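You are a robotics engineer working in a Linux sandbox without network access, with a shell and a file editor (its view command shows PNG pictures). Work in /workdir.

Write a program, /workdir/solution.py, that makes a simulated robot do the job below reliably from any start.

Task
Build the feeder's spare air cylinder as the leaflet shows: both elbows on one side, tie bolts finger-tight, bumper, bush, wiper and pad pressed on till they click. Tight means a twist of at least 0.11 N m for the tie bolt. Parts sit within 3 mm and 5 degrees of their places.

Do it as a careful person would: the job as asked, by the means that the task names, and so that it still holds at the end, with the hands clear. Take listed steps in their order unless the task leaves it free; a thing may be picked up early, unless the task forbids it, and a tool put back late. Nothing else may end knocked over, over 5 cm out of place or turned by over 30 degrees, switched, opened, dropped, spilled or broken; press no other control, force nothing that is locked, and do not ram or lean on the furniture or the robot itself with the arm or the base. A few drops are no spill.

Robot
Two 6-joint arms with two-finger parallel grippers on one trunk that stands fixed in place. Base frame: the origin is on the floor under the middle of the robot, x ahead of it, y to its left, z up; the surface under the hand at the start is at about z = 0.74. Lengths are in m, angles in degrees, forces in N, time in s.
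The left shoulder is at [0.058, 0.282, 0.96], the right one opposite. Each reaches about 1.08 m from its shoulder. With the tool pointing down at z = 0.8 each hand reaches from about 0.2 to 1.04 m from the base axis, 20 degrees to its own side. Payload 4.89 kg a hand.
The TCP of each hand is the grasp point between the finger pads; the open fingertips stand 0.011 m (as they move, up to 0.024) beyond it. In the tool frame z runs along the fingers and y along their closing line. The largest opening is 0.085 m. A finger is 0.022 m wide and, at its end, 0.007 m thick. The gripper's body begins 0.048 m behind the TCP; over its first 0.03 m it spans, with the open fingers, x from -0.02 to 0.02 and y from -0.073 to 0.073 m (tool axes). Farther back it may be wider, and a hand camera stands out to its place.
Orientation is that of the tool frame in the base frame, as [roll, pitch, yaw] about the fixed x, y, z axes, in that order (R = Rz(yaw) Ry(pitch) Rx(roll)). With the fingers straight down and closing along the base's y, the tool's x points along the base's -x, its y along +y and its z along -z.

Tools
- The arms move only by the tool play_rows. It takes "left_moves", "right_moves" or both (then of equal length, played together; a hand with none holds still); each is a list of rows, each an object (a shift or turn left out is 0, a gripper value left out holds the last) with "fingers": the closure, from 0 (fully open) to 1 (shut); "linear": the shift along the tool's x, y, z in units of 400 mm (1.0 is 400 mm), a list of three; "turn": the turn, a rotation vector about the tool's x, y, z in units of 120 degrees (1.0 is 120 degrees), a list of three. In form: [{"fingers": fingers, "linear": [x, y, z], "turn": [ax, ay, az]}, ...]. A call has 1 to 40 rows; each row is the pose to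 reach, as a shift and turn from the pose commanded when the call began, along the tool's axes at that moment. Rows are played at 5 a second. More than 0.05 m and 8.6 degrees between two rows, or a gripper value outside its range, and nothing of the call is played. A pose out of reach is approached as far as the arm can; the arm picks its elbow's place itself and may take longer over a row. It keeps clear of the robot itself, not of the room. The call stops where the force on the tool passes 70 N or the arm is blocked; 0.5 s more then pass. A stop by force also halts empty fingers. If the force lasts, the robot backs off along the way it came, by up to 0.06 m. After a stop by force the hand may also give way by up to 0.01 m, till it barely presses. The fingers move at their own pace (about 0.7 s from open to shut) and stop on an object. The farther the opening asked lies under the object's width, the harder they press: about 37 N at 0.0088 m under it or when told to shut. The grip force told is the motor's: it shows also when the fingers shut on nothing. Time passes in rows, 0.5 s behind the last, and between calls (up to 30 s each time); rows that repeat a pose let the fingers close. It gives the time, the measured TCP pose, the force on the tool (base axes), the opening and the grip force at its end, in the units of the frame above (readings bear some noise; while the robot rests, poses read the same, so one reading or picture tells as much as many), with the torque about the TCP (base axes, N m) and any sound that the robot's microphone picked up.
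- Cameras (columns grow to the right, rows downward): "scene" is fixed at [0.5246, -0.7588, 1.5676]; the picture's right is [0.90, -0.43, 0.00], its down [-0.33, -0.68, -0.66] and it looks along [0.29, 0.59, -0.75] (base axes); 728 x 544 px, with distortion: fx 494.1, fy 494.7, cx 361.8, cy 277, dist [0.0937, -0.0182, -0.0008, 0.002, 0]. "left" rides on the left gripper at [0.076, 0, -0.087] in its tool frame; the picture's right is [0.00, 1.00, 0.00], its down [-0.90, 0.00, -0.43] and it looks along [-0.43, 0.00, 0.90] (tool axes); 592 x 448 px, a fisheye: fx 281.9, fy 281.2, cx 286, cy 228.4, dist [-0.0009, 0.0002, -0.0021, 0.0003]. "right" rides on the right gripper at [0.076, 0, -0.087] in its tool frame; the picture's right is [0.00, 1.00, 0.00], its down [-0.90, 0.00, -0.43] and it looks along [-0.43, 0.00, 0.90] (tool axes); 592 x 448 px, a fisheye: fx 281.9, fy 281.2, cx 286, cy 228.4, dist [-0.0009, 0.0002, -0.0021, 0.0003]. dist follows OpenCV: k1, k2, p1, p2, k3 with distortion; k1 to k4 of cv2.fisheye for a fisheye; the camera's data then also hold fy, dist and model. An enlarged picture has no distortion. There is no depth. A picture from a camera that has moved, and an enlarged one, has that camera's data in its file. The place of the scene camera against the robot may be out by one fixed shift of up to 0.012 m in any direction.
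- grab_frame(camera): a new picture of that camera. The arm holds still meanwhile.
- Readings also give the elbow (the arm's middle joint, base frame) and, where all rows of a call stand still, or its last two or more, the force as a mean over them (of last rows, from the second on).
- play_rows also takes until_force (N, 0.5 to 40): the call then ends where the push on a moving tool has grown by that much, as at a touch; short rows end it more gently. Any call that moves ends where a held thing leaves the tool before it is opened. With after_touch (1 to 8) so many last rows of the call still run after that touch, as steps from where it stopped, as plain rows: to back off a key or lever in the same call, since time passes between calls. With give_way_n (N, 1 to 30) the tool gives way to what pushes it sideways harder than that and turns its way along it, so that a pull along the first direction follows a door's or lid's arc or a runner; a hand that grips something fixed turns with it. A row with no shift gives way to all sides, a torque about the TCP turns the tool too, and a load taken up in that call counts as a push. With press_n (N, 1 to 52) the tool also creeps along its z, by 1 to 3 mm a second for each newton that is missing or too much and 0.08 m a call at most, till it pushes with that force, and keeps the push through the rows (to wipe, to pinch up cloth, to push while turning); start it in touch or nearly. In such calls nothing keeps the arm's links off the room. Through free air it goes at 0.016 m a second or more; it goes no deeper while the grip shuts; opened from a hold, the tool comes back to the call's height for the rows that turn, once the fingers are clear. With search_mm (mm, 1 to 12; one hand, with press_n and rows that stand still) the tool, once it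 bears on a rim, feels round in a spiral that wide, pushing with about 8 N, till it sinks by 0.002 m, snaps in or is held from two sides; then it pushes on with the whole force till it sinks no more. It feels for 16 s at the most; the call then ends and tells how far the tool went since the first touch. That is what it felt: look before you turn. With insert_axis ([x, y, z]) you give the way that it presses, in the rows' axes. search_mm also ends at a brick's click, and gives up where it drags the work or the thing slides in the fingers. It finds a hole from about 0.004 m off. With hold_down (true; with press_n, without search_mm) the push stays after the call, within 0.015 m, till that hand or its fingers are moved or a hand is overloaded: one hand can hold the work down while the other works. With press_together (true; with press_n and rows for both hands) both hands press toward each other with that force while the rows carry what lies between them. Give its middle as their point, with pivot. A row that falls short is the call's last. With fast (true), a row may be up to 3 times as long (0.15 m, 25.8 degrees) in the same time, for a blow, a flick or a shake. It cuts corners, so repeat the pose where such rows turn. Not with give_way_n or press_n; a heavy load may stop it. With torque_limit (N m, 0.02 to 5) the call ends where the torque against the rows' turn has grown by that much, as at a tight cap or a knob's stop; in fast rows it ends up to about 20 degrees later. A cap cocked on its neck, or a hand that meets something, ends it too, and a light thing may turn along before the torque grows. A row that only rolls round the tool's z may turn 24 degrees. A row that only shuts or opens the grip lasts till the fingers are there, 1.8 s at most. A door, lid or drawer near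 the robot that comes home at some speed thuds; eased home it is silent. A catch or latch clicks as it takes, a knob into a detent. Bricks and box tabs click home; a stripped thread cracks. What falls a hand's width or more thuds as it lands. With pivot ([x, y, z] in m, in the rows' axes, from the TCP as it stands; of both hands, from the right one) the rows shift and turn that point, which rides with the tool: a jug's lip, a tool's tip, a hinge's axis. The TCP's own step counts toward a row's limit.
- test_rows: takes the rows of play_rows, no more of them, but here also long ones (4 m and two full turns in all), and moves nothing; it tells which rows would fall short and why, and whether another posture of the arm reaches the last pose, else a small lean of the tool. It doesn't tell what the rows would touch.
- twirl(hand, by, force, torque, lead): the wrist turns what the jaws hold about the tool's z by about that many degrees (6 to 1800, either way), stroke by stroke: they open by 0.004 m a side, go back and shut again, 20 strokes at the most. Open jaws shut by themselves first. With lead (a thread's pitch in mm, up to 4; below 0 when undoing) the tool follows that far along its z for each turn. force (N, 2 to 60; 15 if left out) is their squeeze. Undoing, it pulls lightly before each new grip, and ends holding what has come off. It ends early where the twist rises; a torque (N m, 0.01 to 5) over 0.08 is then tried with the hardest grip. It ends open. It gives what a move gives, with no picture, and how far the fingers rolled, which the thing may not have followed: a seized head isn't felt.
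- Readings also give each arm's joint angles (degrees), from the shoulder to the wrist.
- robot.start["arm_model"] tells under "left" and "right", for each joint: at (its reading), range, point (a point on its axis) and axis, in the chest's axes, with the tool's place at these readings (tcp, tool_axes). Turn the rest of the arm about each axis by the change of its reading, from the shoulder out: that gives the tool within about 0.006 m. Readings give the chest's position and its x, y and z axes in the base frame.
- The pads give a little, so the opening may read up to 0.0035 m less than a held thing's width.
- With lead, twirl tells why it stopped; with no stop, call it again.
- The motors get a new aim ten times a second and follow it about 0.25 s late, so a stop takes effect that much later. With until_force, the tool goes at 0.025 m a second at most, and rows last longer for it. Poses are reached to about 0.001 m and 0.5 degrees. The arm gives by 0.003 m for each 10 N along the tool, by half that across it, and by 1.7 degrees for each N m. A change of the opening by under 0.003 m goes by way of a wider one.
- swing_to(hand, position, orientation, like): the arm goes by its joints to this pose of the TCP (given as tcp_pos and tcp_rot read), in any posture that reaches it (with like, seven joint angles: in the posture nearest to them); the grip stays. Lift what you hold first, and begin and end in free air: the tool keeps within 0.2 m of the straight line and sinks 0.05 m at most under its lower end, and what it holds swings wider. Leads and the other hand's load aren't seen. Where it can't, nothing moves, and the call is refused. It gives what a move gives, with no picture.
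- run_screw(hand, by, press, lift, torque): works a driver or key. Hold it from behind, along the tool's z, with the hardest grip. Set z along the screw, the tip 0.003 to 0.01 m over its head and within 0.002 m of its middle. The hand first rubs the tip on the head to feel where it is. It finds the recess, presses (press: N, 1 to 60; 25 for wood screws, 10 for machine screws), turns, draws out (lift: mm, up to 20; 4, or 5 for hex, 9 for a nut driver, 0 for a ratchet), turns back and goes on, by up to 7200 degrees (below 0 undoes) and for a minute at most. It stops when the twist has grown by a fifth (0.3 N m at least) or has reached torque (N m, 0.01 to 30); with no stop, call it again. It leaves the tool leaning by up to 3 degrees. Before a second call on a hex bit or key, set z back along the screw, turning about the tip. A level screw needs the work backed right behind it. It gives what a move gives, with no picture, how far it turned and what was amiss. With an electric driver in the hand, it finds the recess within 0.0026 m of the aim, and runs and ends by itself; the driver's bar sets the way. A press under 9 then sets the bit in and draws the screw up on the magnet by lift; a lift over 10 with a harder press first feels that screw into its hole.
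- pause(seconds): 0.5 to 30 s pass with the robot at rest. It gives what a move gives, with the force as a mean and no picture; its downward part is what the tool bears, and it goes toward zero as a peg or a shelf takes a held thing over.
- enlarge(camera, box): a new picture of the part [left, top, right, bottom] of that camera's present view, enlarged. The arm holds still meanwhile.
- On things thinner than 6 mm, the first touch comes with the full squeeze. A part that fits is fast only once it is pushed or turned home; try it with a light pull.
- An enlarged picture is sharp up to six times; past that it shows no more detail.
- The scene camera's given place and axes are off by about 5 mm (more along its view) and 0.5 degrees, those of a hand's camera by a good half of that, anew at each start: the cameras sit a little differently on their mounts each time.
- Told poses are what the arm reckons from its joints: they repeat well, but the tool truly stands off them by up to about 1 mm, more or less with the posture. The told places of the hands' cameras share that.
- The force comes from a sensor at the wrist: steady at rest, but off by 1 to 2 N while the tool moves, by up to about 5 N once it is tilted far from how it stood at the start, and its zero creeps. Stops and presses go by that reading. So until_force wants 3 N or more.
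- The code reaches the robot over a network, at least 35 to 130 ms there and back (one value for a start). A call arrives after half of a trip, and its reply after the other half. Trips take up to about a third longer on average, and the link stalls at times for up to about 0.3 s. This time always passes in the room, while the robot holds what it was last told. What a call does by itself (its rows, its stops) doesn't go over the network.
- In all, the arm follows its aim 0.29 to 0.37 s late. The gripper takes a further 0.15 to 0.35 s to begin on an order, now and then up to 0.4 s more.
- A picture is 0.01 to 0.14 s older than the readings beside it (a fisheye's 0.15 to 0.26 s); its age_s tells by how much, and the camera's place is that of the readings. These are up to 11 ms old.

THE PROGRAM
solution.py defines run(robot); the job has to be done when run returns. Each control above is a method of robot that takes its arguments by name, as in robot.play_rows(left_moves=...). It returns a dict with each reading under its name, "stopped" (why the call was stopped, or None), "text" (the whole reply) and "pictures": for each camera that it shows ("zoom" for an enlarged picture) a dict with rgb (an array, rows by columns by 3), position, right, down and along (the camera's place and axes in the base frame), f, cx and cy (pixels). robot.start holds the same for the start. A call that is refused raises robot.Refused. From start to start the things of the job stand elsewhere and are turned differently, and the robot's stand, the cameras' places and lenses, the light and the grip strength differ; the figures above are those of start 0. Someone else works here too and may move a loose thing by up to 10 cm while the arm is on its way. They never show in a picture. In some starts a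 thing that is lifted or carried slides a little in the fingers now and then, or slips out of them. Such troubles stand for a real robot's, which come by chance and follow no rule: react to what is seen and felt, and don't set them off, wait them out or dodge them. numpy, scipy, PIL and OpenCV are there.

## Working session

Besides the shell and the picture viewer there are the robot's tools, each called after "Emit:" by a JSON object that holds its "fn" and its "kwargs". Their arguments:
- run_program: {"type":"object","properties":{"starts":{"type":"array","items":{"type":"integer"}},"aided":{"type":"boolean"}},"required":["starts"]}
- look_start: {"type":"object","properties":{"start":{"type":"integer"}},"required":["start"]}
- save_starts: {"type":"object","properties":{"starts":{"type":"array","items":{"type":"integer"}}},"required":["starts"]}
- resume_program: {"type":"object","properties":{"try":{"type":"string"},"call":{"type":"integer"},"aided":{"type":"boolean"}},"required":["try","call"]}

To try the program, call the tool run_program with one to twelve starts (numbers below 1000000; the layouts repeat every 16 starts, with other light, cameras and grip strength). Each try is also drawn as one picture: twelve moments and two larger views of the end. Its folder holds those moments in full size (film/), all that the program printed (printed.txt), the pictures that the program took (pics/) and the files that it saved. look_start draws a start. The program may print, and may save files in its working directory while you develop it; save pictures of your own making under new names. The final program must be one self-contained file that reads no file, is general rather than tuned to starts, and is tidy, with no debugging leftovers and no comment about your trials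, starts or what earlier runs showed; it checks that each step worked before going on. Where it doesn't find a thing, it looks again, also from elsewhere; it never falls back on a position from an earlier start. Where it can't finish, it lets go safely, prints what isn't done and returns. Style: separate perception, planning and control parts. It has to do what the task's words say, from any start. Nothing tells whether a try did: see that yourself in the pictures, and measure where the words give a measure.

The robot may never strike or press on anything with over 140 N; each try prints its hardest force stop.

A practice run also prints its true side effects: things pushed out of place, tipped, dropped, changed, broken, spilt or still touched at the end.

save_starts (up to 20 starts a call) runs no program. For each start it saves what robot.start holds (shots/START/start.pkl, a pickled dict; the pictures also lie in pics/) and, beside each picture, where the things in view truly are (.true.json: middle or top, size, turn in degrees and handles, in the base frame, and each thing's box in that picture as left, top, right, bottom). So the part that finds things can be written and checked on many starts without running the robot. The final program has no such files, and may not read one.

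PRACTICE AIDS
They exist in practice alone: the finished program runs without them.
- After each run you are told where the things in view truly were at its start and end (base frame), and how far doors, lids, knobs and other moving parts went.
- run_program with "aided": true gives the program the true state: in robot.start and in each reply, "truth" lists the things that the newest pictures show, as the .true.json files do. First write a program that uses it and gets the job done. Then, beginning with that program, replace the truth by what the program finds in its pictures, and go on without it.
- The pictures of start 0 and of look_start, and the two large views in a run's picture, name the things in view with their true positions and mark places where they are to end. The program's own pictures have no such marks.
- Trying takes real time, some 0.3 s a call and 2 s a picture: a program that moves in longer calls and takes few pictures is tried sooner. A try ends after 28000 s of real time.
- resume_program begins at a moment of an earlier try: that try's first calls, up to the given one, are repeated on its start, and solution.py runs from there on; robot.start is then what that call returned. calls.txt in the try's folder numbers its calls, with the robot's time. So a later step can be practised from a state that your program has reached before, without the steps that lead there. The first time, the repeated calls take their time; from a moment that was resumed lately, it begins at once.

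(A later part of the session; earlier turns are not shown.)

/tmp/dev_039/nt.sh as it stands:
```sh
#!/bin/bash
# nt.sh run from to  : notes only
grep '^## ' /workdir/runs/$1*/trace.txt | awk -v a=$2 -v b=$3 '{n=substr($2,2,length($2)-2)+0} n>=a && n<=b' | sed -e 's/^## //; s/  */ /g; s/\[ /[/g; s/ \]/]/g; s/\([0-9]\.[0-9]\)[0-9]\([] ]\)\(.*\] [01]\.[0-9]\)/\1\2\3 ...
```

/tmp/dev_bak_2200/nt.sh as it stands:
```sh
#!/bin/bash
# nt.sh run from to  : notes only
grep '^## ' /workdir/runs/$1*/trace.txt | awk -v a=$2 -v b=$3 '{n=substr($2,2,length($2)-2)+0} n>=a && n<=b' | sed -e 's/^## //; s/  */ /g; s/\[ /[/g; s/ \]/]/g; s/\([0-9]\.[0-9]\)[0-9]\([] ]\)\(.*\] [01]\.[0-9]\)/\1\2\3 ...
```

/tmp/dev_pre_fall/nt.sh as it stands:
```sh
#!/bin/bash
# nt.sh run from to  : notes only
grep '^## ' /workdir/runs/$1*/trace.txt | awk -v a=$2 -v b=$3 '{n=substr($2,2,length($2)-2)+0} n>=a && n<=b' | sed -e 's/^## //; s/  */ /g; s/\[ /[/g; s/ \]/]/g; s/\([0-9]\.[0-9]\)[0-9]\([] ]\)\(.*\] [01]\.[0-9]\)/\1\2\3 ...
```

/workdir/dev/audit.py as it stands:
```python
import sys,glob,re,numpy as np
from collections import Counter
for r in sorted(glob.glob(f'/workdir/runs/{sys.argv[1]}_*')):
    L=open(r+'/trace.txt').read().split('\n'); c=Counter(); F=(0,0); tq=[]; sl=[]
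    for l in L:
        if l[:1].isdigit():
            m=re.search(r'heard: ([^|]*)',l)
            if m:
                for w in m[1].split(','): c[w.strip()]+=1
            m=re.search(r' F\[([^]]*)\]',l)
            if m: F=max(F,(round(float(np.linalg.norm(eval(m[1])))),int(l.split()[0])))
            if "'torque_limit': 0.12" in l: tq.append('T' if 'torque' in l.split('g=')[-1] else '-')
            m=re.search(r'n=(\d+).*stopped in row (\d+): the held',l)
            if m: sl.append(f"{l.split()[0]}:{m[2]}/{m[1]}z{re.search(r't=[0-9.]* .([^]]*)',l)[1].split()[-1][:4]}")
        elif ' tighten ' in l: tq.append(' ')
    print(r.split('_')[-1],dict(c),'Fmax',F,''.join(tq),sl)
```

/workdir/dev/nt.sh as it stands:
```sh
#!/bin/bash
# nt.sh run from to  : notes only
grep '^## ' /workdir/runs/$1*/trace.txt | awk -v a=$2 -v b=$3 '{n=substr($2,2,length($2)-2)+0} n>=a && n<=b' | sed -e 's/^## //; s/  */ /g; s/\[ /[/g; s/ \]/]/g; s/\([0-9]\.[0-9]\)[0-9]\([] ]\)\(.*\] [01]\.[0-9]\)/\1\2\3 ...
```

Emit:
{"fn": "run_program", "kwargs": {"starts": [112,113,114,115,116,117,118,119,120,121,122,123]}}

```text
start 112: the program ran to its end; ended at 1865 s after 1012 calls; force stops 0; side effects: none; picture: runs/047_start112/film.png
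truly, at the start (base frame, m): green seal middle [0.752, 0.35, 0.76], turned -84.0 degrees; black cushion middle [0.728, -0.164, 0.746], turned -51.0 degrees; piston rod middle [0.866, 0.105, 0.833], turned -145.0 degrees; brown sensing ring middle [0.76, 0.27, 0.762], turned -84.0 degrees; white stop tube middle [0.706, 0.064, 0.751], turned -139.0 degrees; barrel middle [0.92, -0.18, 0.795], turned 167.0 degrees; front cap middle [0.76, -0.509, 0.761], turned 7.0 degrees; orange bumper middle [0.767, 0.201, 0.762], turned -84.0 degrees; flanged bush middle [0.953, -0.372, 0.754], turned -175.0 degrees; blue wiper middle [0.773, 0.141, 0.762], turned -84.0 degrees; red pusher pad middle [0.573, -0.178, 0.751], turned -144.0 degrees; tie bolt middle [0.797, -0.264, 0.831], turned -109.0 degrees; tie bolt middle [0.782, -0.306, 0.831], turned -109.0 degrees; tie bolt middle [0.767, -0.349, 0.831], turned -109.0 degrees; tie bolt middle [0.753, -0.391, 0.831], turned -109.0 degrees; peg board middle [0.762, 0.25, 0.751], turned -84.0 degrees
truly, at the end (base frame, m): green seal middle [0.775, -0.04, 0.782], turned -72.0 degrees; piston rod middle [0.775, -0.04, 0.883], turned -162.0 degrees; barrel middle [0.775, -0.04, 0.84], turned -164.0 degrees; front cap middle [0.76, -0.039, 0.91], turned -90.0 degrees; flanged bush middle [0.774, -0.039, 0.926], turned -150.0 degrees; blue wiper middle [0.774, -0.039, 0.944], turned -68.0 degrees; red pusher pad middle [0.775, -0.04, 0.978], turned -124.0 degrees; tie bolt middle [0.799, -0.016, 0.86], turned -63.0 degrees; tie bolt middle [0.751, -0.064, 0.86], turned -108.0 degrees; tie bolt middle [0.799, -0.064, 0.86], turned -1.0 degrees; tie bolt middle [0.751, -0.016, 0.86], turned -161.0 degrees
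[964] Trying again: the red pusher pad is not where it was.
[1011] The cylinder is built.
[1012] calls 1012 real 1870 cpu 87

start 113: the program ran to its end; ended at 2081 s after 1073 calls; force stops 0; side effects: none; picture: runs/047_start113/film.png
truly, at the start (base frame, m): green seal middle [0.695, 0.458, 0.76], turned -80.0 degrees; black cushion middle [0.892, 0.488, 0.746], turned -174.0 degrees; piston rod middle [0.653, 0.151, 0.833], turned 67.0 degrees; brown sensing ring middle [0.709, 0.379, 0.762], turned -80.0 degrees; white stop tube middle [0.958, 0.118, 0.751], turned -98.0 degrees; barrel middle [0.693, -0.223, 0.795], turned -179.0 degrees; front cap middle [0.588, -0.187, 0.761], turned 56.0 degrees; orange bumper middle [0.721, 0.31, 0.762], turned -80.0 degrees; flanged bush middle [0.752, -0.408, 0.754], turned 45.0 degrees; blue wiper middle [0.731, 0.251, 0.762], turned -80.0 degrees; red pusher pad middle [0.957, -0.294, 0.751], turned 166.0 degrees; tie bolt middle [0.79, -0.109, 0.831], turned -68.0 degrees; tie bolt middle [0.806, -0.151, 0.831], turned -68.0 degrees; tie bolt middle [0.823, -0.193, 0.831], turned -68.0 degrees; tie bolt middle [0.839, -0.234, 0.831], turned -68.0 degrees; peg board middle [0.712, 0.36, 0.751], turned -80.0 degrees
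truly, at the end (base frame, m): green seal middle [0.775, 0.06, 0.782], turned -168.0 degrees; piston rod middle [0.775, 0.06, 0.883], turned 66.0 degrees; barrel middle [0.775, 0.06, 0.84], turned -164.0 degrees; front cap middle [0.76, 0.061, 0.91], turned -90.0 degrees; flanged bush middle [0.775, 0.06, 0.926], turned 60.0 degrees; blue wiper middle [0.775, 0.06, 0.944], turned -81.0 degrees; red pusher pad middle [0.775, 0.06, 0.978], turned -134.0 degrees; tie bolt middle [0.799, 0.084, 0.86], turned -169.0 degrees; tie bolt middle [0.751, 0.036, 0.86], turned -32.0 degrees; tie bolt middle [0.799, 0.036, 0.86], turned -2.0 degrees; tie bolt middle [0.751, 0.084, 0.86], turned -101.0 degrees
[1023] Trying again: the red pusher pad is not where it was.
[1072] The cylinder is built.
[1073] calls 1073 real 2027 cpu 112

start 114: the program ran to its end; ended at 1877 s after 1014 calls; force stops 0; side effects: none; picture: runs/047_start114/film.png
truly, at the start (base frame, m): green seal middle [0.665, 0.403, 0.76], turned -89.0 degrees; black cushion middle [0.86, 0.206, 0.746], turned -37.0 degrees; piston rod middle [0.76, 0.196, 0.833], turned 129.0 degrees; brown sensing ring middle [0.666, 0.323, 0.762], turned -89.0 degrees; white stop tube middle [0.578, 0.252, 0.751], turned -138.0 degrees; barrel middle [0.838, 0.094, 0.795], turned -168.0 degrees; front cap middle [0.581, -0.133, 0.761], turned -80.0 degrees; orange bumper middle [0.667, 0.254, 0.762], turned -89.0 degrees; flanged bush middle [0.656, -0.321, 0.754], turned -159.0 degrees; blue wiper middle [0.668, 0.194, 0.762], turned -89.0 degrees; red pusher pad middle [0.53, -0.01, 0.751], turned 37.0 degrees; tie bolt middle [0.794, -0.095, 0.831], turned -70.0 degrees; tie bolt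 middle [0.809, -0.137, 0.831], turned -70.0 degrees; tie bolt middle [0.825, -0.179, 0.831], turned -70.0 degrees; tie bolt middle [0.84, -0.221, 0.831], turned -70.0 degrees; peg board middle [0.666, 0.304, 0.751], turned -89.0 degrees
truly, at the end (base frame, m): green seal middle [0.675, 0.06, 0.782], turned 18.0 degrees; piston rod middle [0.675, 0.06, 0.883], turned 116.0 degrees; barrel middle [0.675, 0.06, 0.84], turned -169.0 degrees; front cap middle [0.66, 0.061, 0.91], turned -90.0 degrees; flanged bush middle [0.674, 0.061, 0.926], turned -158.0 degrees; blue wiper middle [0.674, 0.061, 0.944], turned -75.0 degrees; red pusher pad middle [0.675, 0.06, 0.978], turned 37.0 degrees; tie bolt middle [0.699, 0.084, 0.86], turned -174.0 degrees; tie bolt middle [0.651, 0.036, 0.86], turned -53.0 degrees; tie bolt middle [0.699, 0.036, 0.86], turned -156.0 degrees; tie bolt middle [0.651, 0.084, 0.86], turned -137.0 degrees
[1013] The cylinder is built.
[1014] calls 1014 real 1878 cpu 74

start 115: the program ran to its end; ended at 2146 s after 1106 calls; force stops 0; side effects: none; picture: runs/047_start115/film.png
truly, at the start (base frame, m): green seal middle [0.717, 0.354, 0.76], turned -90.0 degrees; black cushion middle [0.716, 0.08, 0.746], turned -79.0 degrees; piston rod middle [0.866, -0.033, 0.833], turned -67.0 degrees; brown sensing ring middle [0.716, 0.274, 0.762], turned -90.0 degrees; white stop tube middle [0.921, 0.081, 0.751], turned -46.0 degrees; barrel middle [0.595, -0.003, 0.795], turned -41.0 degrees; front cap middle [0.584, -0.223, 0.761], turned 145.0 degrees; orange bumper middle [0.716, 0.204, 0.762], turned -90.0 degrees; flanged bush middle [0.62, -0.121, 0.754], turned -98.0 degrees; blue wiper middle [0.715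, 0.144, 0.762], turned -90.0 degrees; red pusher pad middle [0.635, -0.414, 0.751], turned 110.0 degrees; tie bolt middle [0.866, -0.168, 0.831], turned -75.0 degrees; tie bolt middle [0.878, -0.211, 0.831], turned -75.0 degrees; tie bolt middle [0.889, -0.255, 0.831], turned -75.0 degrees; tie bolt middle [0.901, -0.298, 0.831], turned -75.0 degrees; peg board middle [0.716, 0.254, 0.751], turned -90.0 degrees
truly, at the end (base frame, m): green seal middle [0.725, -0.04, 0.782], turned -74.0 degrees; piston rod middle [0.725, -0.04, 0.883], turned -67.0 degrees; barrel middle [0.725, -0.04, 0.84], turned 30.0 degrees; front cap middle [0.71, -0.039, 0.91], turned -90.0 degrees; flanged bush middle [0.724, -0.039, 0.926], turned -113.0 degrees; blue wiper middle [0.724, -0.039, 0.944], turned -73.0 degrees; red pusher pad middle [0.725, -0.039, 0.978], turned 140.0 degrees; tie bolt middle [0.749, -0.016, 0.86], turned -74.0 degrees; tie bolt middle [0.701, -0.064, 0.86], turned -45.0 degrees; tie bolt middle [0.749, -0.064, 0.86], turned -103.0 degrees; tie bolt middle [0.701, -0.016, 0.86], turned -143.0 degrees
[211] Trying again: the barrel left the fingers.
[265] Trying again: the fingers met something on their way down.
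[1105] The cylinder is built.
[1106] calls 1106 real 2182 cpu 194

start 116: the program ran to its end; ended at 1891 s after 1008 calls; force stops 0; side effects: none; picture: runs/047_start116/film.png
truly, at the start (base frame, m): green seal middle [0.737, 0.332, 0.76], turned -100.0 degrees; black cushion middle [0.77, -0.151, 0.746], turned -62.0 degrees; piston rod middle [0.98, 0.271, 0.833], turned -13.0 degrees; brown sensing ring middle [0.722, 0.253, 0.762], turned -100.0 degrees; white stop tube middle [0.831, 0.381, 0.751], turned 145.0 degrees; barrel middle [0.866, 0.078, 0.795], turned 29.0 degrees; front cap middle [0.784, -0.528, 0.761], turned -105.0 degrees; orange bumper middle [0.71, 0.184, 0.762], turned -100.0 degrees; flanged bush middle [0.743, -0.216, 0.754], turned 159.0 degrees; blue wiper middle [0.699, 0.125, 0.762], turned -100.0 degrees; red pusher pad middle [0.766, -0.289, 0.751], turned -35.0 degrees; tie bolt middle [0.894, -0.119, 0.831], turned -64.0 degrees; tie bolt middle [0.914, -0.159, 0.831], turned -64.0 degrees; tie bolt middle [0.933, -0.2, 0.831], turned -64.0 degrees; tie bolt middle [0.953, -0.24, 0.831], turned -64.0 degrees; peg board middle [0.719, 0.233, 0.751], turned -100.0 degrees
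truly, at the end (base frame, m): green seal middle [0.775, -0.041, 0.782], turned -166.0 degrees; piston rod middle [0.775, -0.04, 0.883], turned -42.0 degrees; barrel middle [0.775, -0.039, 0.84], turned 29.0 degrees; front cap middle [0.76, -0.04, 0.91], turned -90.0 degrees; flanged bush middle [0.774, -0.04, 0.926], turned 159.0 degrees; blue wiper middle [0.774, -0.04, 0.944], turned -83.0 degrees; red pusher pad middle [0.775, -0.04, 0.978], turned -20.0 degrees; tie bolt middle [0.799, -0.016, 0.86], turned 158.0 degrees; tie bolt middle [0.751, -0.064, 0.86], turned -33.0 degrees; tie bolt middle [0.799, -0.064, 0.86], turned 12.0 degrees; tie bolt middle [0.751, -0.016, 0.86], turned -146.0 degrees
[1007] The cylinder is built.
[1008] calls 1008 real 1833 cpu 72

start 117: the program ran to its end; ended at 1946 s after 1031 calls; force stops 0; side effects: none; picture: runs/047_start117/film.png
truly, at the start (base frame, m): green seal middle [0.63, 0.415, 0.76], turned -85.0 degrees; black cushion middle [0.839, -0.037, 0.746], turned 171.0 degrees; piston rod middle [0.493, 0.094, 0.833], turned 82.0 degrees; brown sensing ring middle [0.637, 0.335, 0.762], turned -85.0 degrees; white stop tube middle [0.746, 0.403, 0.751], turned 120.0 degrees; barrel middle [0.541, -0.016, 0.795], turned -130.0 degrees; front cap middle [0.427, -0.135, 0.761], turned -50.0 degrees; orange bumper middle [0.643, 0.265, 0.762], turned -85.0 degrees; flanged bush middle [0.73, -0.265, 0.754], turned -34.0 degrees; blue wiper middle [0.648, 0.206, 0.762], turned -85.0 degrees; red pusher pad middle [0.873, -0.19, 0.751], turned 8.0 degrees; tie bolt middle [0.769, -0.023, 0.831], turned -105.0 degrees; tie bolt middle [0.757, -0.066, 0.831], turned -105.0 degrees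; tie bolt middle [0.746, -0.11, 0.831], turned -105.0 degrees; tie bolt middle [0.735, -0.153, 0.831], turned -105.0 degrees; peg board middle [0.639, 0.315, 0.751], turned -85.0 degrees
truly, at the end (base frame, m): green seal middle [0.675, 0.06, 0.782], turned 21.0 degrees; piston rod middle [0.675, 0.06, 0.883], turned 97.0 degrees; barrel middle [0.675, 0.06, 0.84], turned -144.0 degrees; front cap middle [0.661, 0.06, 0.91], turned -90.0 degrees; flanged bush middle [0.675, 0.06, 0.926], turned -31.0 degrees; blue wiper middle [0.675, 0.06, 0.944], turned -68.0 degrees; red pusher pad middle [0.675, 0.06, 0.978], turned 27.0 degrees; tie bolt middle [0.699, 0.084, 0.86], turned -57.0 degrees; tie bolt middle [0.651, 0.036, 0.86], turned -114.0 degrees; tie bolt middle [0.699, 0.036, 0.86], turned 143.0 degrees; tie bolt middle [0.651, 0.084, 0.86], turned 176.0 degrees; peg board middle [0.639, 0.315, 0.751], turned -85.0 degrees
[990] Trying again: the red pusher pad is not where it was.
[1030] The cylinder is built.
[1031] calls 1031 real 1928 cpu 91

start 118: the program ran to its end; ended at 1943 s after 983 calls; force stops 0; side effects: none; picture: runs/047_start118/film.png
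truly, at the start (base frame, m): green seal middle [0.559, 0.214, 0.76], turned -113.0 degrees; black cushion middle [0.756, -0.041, 0.746], turned -68.0 degrees; piston rod middle [0.887, 0.29, 0.833], turned 62.0 degrees; brown sensing ring middle [0.528, 0.141, 0.762], turned -113.0 degrees; white stop tube middle [0.804, 0.387, 0.751], turned -26.0 degrees; barrel middle [0.79, 0.089, 0.795], turned -12.0 degrees; front cap middle [0.595, -0.221, 0.761], turned -117.0 degrees; orange bumper middle [0.5, 0.076, 0.762], turned -113.0 degrees; flanged bush middle [0.674, -0.476, 0.754], turned 62.0 degrees; blue wiper middle [0.476, 0.021, 0.762], turned -113.0 degrees; red pusher pad middle [0.628, -0.387, 0.751], turned 101.0 degrees; tie bolt middle [0.839, -0.061, 0.831], turned -87.0 degrees; tie bolt middle [0.841, -0.106, 0.831], turned -87.0 degrees; tie bolt middle [0.844, -0.151, 0.831], turned -87.0 degrees; tie bolt middle [0.846, -0.196, 0.831], turned -87.0 degrees; peg board middle [0.52, 0.122, 0.751], turned -113.0 degrees
truly, at the end (base frame, m): green seal middle [0.675, -0.04, 0.782], turned 21.0 degrees; piston rod middle [0.675, -0.04, 0.883], turned 32.0 degrees; barrel middle [0.675, -0.04, 0.84], turned -12.0 degrees; front cap middle [0.66, -0.04, 0.91], turned -90.0 degrees; flanged bush middle [0.674, -0.04, 0.926], turned 77.0 degrees; blue wiper middle [0.674, -0.04, 0.944], turned -100.0 degrees; red pusher pad middle [0.675, -0.04, 0.978], turned 131.0 degrees; tie bolt middle [0.699, -0.016, 0.86], turned -136.0 degrees; tie bolt middle [0.651, -0.064, 0.86], turned -74.0 degrees; tie bolt middle [0.699, -0.064, 0.86], turned -177.0 degrees; tie bolt middle [0.651, -0.016, 0.86], turned -157.0 degrees; peg board middle [0.52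, 0.121, 0.751], turned -113.0 degrees
[982] The cylinder is built.
[983] calls 983 real 1859 cpu 68

start 119: the program ran to its end; ended at 1961 s after 1027 calls; force stops 0; side effects: none; picture: runs/047_start119/film.png
truly, at the start (base frame, m): green seal middle [0.723, 0.275, 0.76], turned -94.0 degrees; black cushion middle [0.708, -0.131, 0.746], turned -85.0 degrees; piston rod middle [0.997, -0.078, 0.833], turned -32.0 degrees; brown sensing ring middle [0.718, 0.195, 0.762], turned -94.0 degrees; white stop tube middle [0.954, 0.09, 0.751], turned -104.0 degrees; barrel middle [0.859, -0.446, 0.795], turned 176.0 degrees; front cap middle [0.813, -0.325, 0.761], turned -103.0 degrees; orange bumper middle [0.713, 0.126, 0.762], turned -94.0 degrees; flanged bush middle [0.996, -0.201, 0.754], turned -95.0 degrees; blue wiper middle [0.709, 0.066, 0.762], turned -94.0 degrees; red pusher pad middle [0.751, -0.227, 0.751], turned -62.0 degrees; tie bolt middle [0.936, -0.179, 0.831], turned -96.0 degrees; tie bolt middle [0.931, -0.224, 0.831], turned -96.0 degrees; tie bolt middle [0.927, -0.269, 0.831], turned -96.0 degrees; tie bolt middle [0.922, -0.314, 0.831], turned -96.0 degrees; peg board middle [0.717, 0.175, 0.751], turned -94.0 degrees
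truly, at the end (base frame, m): green seal middle [0.825, -0.04, 0.782], turned 180.0 degrees; piston rod middle [0.824, -0.04, 0.883], turned -32.0 degrees; barrel middle [0.825, -0.04, 0.84], turned -153.0 degrees; front cap middle [0.81, -0.039, 0.91], turned -90.0 degrees; flanged bush middle [0.824, -0.04, 0.926], turned -94.0 degrees; blue wiper middle [0.824, -0.04, 0.944], turned -78.0 degrees; red pusher pad middle [0.824, -0.04, 0.978], turned -47.0 degrees; tie bolt middle [0.849, -0.016, 0.86], turned -83.0 degrees; tie bolt middle [0.801, -0.064, 0.86], turned -49.0 degrees; tie bolt middle [0.849, -0.064, 0.86], turned -17.0 degrees; tie bolt middle [0.801, -0.016, 0.86], turned -134.0 degrees
[1026] The cylinder is built.
[1027] calls 1027 real 2022 cpu 87

start 120: the program ran to its end; ended at 1850 s after 1034 calls; force stops 0; side effects: none; picture: runs/047_start120/film.png
truly, at the start (base frame, m): green seal middle [0.66, 0.383, 0.76], turned -116.0 degrees; black cushion middle [0.778, -0.077, 0.746], turned 18.0 degrees; piston rod middle [0.79, 0.098, 0.833], turned -86.0 degrees; brown sensing ring middle [0.624, 0.312, 0.762], turned -116.0 degrees; white stop tube middle [0.862, 0.055, 0.751], turned 1.0 degrees; barrel middle [0.735, -0.412, 0.795], turned -39.0 degrees; front cap middle [0.451, -0.339, 0.761], turned 155.0 degrees; orange bumper middle [0.593, 0.249, 0.762], turned -116.0 degrees; flanged bush middle [0.631, -0.184, 0.754], turned -138.0 degrees; blue wiper middle [0.567, 0.195, 0.762], turned -116.0 degrees; red pusher pad middle [0.454, -0.12, 0.751], turned 116.0 degrees; tie bolt middle [0.827, -0.16, 0.831], turned -84.0 degrees; tie bolt middle [0.832, -0.204, 0.831], turned -84.0 degrees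; tie bolt middle [0.837, -0.249, 0.831], turned -84.0 degrees; tie bolt middle [0.841, -0.294, 0.831], turned -84.0 degrees; peg board middle [0.616, 0.294, 0.751], turned -116.0 degrees
truly, at the end (base frame, m): green seal middle [0.674, 0.01, 0.782], turned -8.0 degrees; piston rod middle [0.675, 0.01, 0.883], turned -105.0 degrees; barrel middle [0.675, 0.01, 0.84], turned -8.0 degrees; front cap middle [0.66, 0.011, 0.91], turned -90.0 degrees; flanged bush middle [0.674, 0.011, 0.926], turned -150.0 degrees; blue wiper middle [0.674, 0.011, 0.944], turned -90.0 degrees; red pusher pad middle [0.675, 0.01, 0.978], turned 129.0 degrees; tie bolt middle [0.699, 0.034, 0.86], turned -149.0 degrees; tie bolt middle [0.651, -0.014, 0.86], turned -54.0 degrees; tie bolt middle [0.699, -0.014, 0.86], turned -157.0 degrees; tie bolt middle [0.651, 0.034, 0.86], turned -152.0 degrees; peg board middle [0.617, 0.293, 0.751], turned -117.0 degrees
[71] Trying again: there is no clear way for the hand.
[1033] The cylinder is built.
[1034] calls 1034 real 1861 cpu 78

start 121: the program ran to its end; ended at 2017 s after 1016 calls; force stops 0; side effects: none; picture: runs/047_start121/film.png
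truly, at the start (base frame, m): green seal middle [0.775, 0.343, 0.76], turned -90.0 degrees; black cushion middle [0.68, 0.298, 0.746], turned -22.0 degrees; piston rod middle [0.87, 0.147, 0.833], turned -161.0 degrees; brown sensing ring middle [0.774, 0.263, 0.762], turned -90.0 degrees; white stop tube middle [0.865, 0.388, 0.751], turned 165.0 degrees; barrel middle [0.805, -0.133, 0.795], turned 82.0 degrees; front cap middle [0.563, -0.242, 0.761], turned -25.0 degrees; orange bumper middle [0.774, 0.193, 0.762], turned -90.0 degrees; flanged bush middle [0.984, -0.301, 0.754], turned 120.0 degrees; blue wiper middle [0.774, 0.133, 0.762], turned -90.0 degrees; red pusher pad middle [0.929, -0.047, 0.751], turned 11.0 degrees; tie bolt middle [0.776, -0.212, 0.831], turned -70.0 degrees; tie bolt middle [0.791, -0.254, 0.831], turned -70.0 degrees; tie bolt middle [0.807, -0.296, 0.831], turned -70.0 degrees; tie bolt middle [0.822, -0.339, 0.831], turned -70.0 degrees; bolt holder middle [0.797, -0.274, 0.765], turned -70.0 degrees
truly, at the end (base frame, m): green seal middle [0.775, 0.01, 0.782], turned 11.0 degrees; piston rod middle [0.775, 0.01, 0.883], turned -161.0 degrees; barrel middle [0.775, 0.01, 0.84], turned 142.0 degrees; front cap middle [0.76, 0.011, 0.91], turned -90.0 degrees; flanged bush middle [0.774, 0.01, 0.926], turned 119.0 degrees; blue wiper middle [0.774, 0.01, 0.944], turned -48.0 degrees; red pusher pad middle [0.775, 0.01, 0.978], turned 10.0 degrees; tie bolt middle [0.799, 0.034, 0.86], turned -175.0 degrees; tie bolt middle [0.751, -0.014, 0.86], turned -37.0 degrees; tie bolt middle [0.799, -0.014, 0.86], turned 8.0 degrees; tie bolt middle [0.751, 0.034, 0.86], turned -123.0 degrees
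[931] Trying again: the flanged bush is not where it was.
[1015] The cylinder is built.
[1016] calls 1016 real 1964 cpu 107

start 122: the program ran to its end; ended at 1021 s after 396 calls; force stops 0; side effects: none; picture: runs/047_start122/film.png
truly, at the start (base frame, m): green seal middle [0.587, 0.269, 0.76], turned -83.0 degrees; black cushion middle [0.62, -0.121, 0.746], turned -127.0 degrees; piston rod middle [0.672, 0.429, 0.833], turned -103.0 degrees; brown sensing ring middle [0.597, 0.189, 0.762], turned -83.0 degrees; white stop tube middle [0.854, 0.02, 0.751], turned 25.0 degrees; barrel middle [0.751, -0.274, 0.795], turned 109.0 degrees; front cap middle [0.52, -0.369, 0.761], turned -12.0 degrees; orange bumper middle [0.606, 0.12, 0.762], turned -83.0 degrees; flanged bush middle [0.987, -0.206, 0.754], turned 6.0 degrees; blue wiper middle [0.613, 0.06, 0.762], turned -83.0 degrees; red pusher pad middle [0.877, -0.302, 0.751], turned -102.0 degrees; tie bolt middle [0.842, -0.069, 0.831], turned -117.0 degrees; tie bolt middle [0.822, -0.11, 0.831], turned -117.0 degrees; tie bolt middle [0.802, -0.15, 0.831], turned -117.0 degrees; tie bolt middle [0.782, -0.19, 0.831], turned -117.0 degrees; peg board middle [0.6, 0.169, 0.751], turned -83.0 degrees
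truly, at the end (base frame, m): green seal middle [0.725, -0.041, 0.782], turned -74.0 degrees; black cushion middle [0.726, -0.04, 0.793], turned -131.0 degrees; piston rod middle [0.649, 0.029, 0.757], turned -9.0 degrees; brown sensing ring middle [0.596, 0.189, 0.762], turned -84.0 degrees; white stop tube middle [0.854, 0.02, 0.751], turned 25.0 degrees; barrel middle [0.751, -0.274, 0.795], turned 109.0 degrees; front cap middle [0.52, -0.369, 0.761], turned -12.0 degrees; orange bumper middle [0.604, 0.12, 0.762], turned -84.0 degrees; flanged bush middle [0.987, -0.206, 0.754], turned 6.0 degrees; blue wiper middle [0.611, 0.06, 0.762], turned -84.0 degrees; red pusher pad middle [0.877, -0.302, 0.751], turned -102.0 degrees; tie bolt middle [0.842, -0.069, 0.831], turned -117.0 degrees; tie bolt middle [0.822, -0.11, 0.831], turned -117.0 degrees; tie bolt middle [0.802, -0.15, 0.831], turned -117.0 degrees; tie bolt middle [0.782, -0.19, 0.831], turned -117.0 degrees; peg board middle [0.598, 0.17, 0.751], turned -84.0 degrees
[144] Trying again: the piston rod left the fingers.
[202] Trying again: the piston rod left the fingers.
[242] Trying again: there is no room to take the piston rod.
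[280] Trying again: there is no room to take the piston rod.
[318] Trying again: there is no room to take the piston rod.
[356] Trying again: there is no room to take the piston rod.
[394] Trying again: there is no room to take the piston rod.
[394] Stopped: the piston rod could not be fitted.
[395] Not done: the piston rod is not fitted; the brown sensing ring is not fitted; the orange bumper is not fitted; the white stop tube is not fitted; the barrel is not fitted; the front cap is not fitted; the tie bolt 1 is not fitted; the tie bolt 2 is not fitted; the tie bolt 3 is not fitted; the tie bolt 4 is not fitted; the flanged bush is not fitted; the blue wiper is not fitted; the red pusher pad is not fitted.
[396] calls 396 real 1399 cpu 463

start 123: the program ran to its end; ended at 1844 s after 988 calls; force stops 0; side effects: none; picture: runs/047_start123/film.png
truly, at the start (base frame, m): green seal middle [0.635, 0.371, 0.76], turned -94.0 degrees; black cushion middle [0.488, -0.026, 0.746], turned -112.0 degrees; piston rod middle [0.748, -0.037, 0.833], turned -94.0 degrees; brown sensing ring middle [0.629, 0.291, 0.762], turned -94.0 degrees; white stop tube middle [0.513, 0.293, 0.751], turned -148.0 degrees; barrel middle [0.505, -0.117, 0.795], turned -73.0 degrees; front cap middle [0.689, -0.415, 0.761], turned 16.0 degrees; orange bumper middle [0.623, 0.221, 0.762], turned -94.0 degrees; flanged bush middle [0.603, -0.228, 0.754], turned 31.0 degrees; blue wiper middle [0.619, 0.161, 0.762], turned -94.0 degrees; red pusher pad middle [0.45, -0.281, 0.751], turned 6.0 degrees; tie bolt middle [0.712, -0.192, 0.831], turned -56.0 degrees; tie bolt middle [0.737, -0.23, 0.831], turned -56.0 degrees; tie bolt middle [0.762, -0.267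, 0.831], turned -56.0 degrees; tie bolt middle [0.787, -0.304, 0.831], turned -56.0 degrees; bolt holder middle [0.747, -0.248, 0.765], turned -56.0 degrees
truly, at the end (base frame, m): green seal middle [0.625, -0.04, 0.782], turned -171.0 degrees; piston rod middle [0.625, -0.04, 0.883], turned -79.0 degrees; barrel middle [0.625, -0.04, 0.84], turned -74.0 degrees; front cap middle [0.61, -0.04, 0.91], turned -90.0 degrees; flanged bush middle [0.624, -0.04, 0.926], turned 30.0 degrees; blue wiper middle [0.624, -0.04, 0.944], turned -81.0 degrees; red pusher pad middle [0.625, -0.04, 0.978], turned 36.0 degrees; tie bolt middle [0.649, -0.016, 0.86], turned -28.0 degrees; tie bolt middle [0.601, -0.064, 0.86], turned -14.0 degrees; tie bolt middle [0.649, -0.064, 0.86], turned -104.0 degrees; tie bolt middle [0.601, -0.016, 0.86], turned -126.0 degrees; peg board middle [0.627, 0.272, 0.751], turned -94.0 degrees
[987] The cylinder is built.
[988] calls 988 real 1883 cpu 76
```

```bash
cd /workdir; python3 dev/audit.py 047; dev/nt.sh 047_start122 130 245 220
```

```text
start112 {'snap': 4} Fmax (12, 106) T T T T  []
start113 {'snap': 4} Fmax (13, 990) T T T T  []
start114 {'snap': 5, 'pop': 1} Fmax (11, 980) T T T T  []
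start115 {'snap': 4, 'thud': 1} Fmax (10, 193) T T T T  []
start116 {'snap': 4} Fmax (11, 106) T T T T  []
start117 {'snap': 4} Fmax (11, 196) T T T T  []
start118 {'snap': 4} Fmax (11, 978) T T T T  []
start119 {'snap': 4} Fmax (11, 212) T T T T  []
start120 {'snap': 4} Fmax (12, 283) T T T T  []
start121 {'snap': 4} Fmax (11, 217) T T T T  []
start122 {'thud': 2} Fmax (10, 126)  []
start123 {'snap': 4} Fmax (10, 195) T T T T  []
[131] placed d=[-0.0 0.12 -0.01] r=[0.06 0.09 -0.] 0.81 clicks 0
[139] seen piston rod l [30. 25. -0.] d=[0.8 0.37 0.18] r=[-0. -0. -0.2] 0.84
[144] PRINT Trying again: the piston rod left the fingers.
[150] placed d=[0.1 -0.19 3.23] r=[0.33 0.59 0.] 0.19 clicks 0
[153] placed d=[-4.3 7.49 4.17] r=[3.09 -1.38 0.26] 0.54 clicks 0
[174] survey missing ['piston rod'] changed []
[193] EXAMINE piston rod [0.708, 0.06, 0.764] mid=[0.712, -0.005, 0.797] lean=65 head=-86
[197] seen piston rod l [-86. -20. 0.] d=[0.1 -0.15 -0.69] r=[0.01 0. 0.] 0.9
[202] PRINT Trying again: the piston rod left the fingers.
[223] survey missing ['piston rod'] changed []
[242] EXAMINE piston rod [0.662, 0.094, 0.764] mid=[0.649, 0.028, 0.757] lean=95 head=80
[242] DETOUR piston rod mid=[0.649, 0.028, 0.757] lean=95 head=80 -> None
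[242] PRINT Trying again: there is no room to take the piston rod.
```

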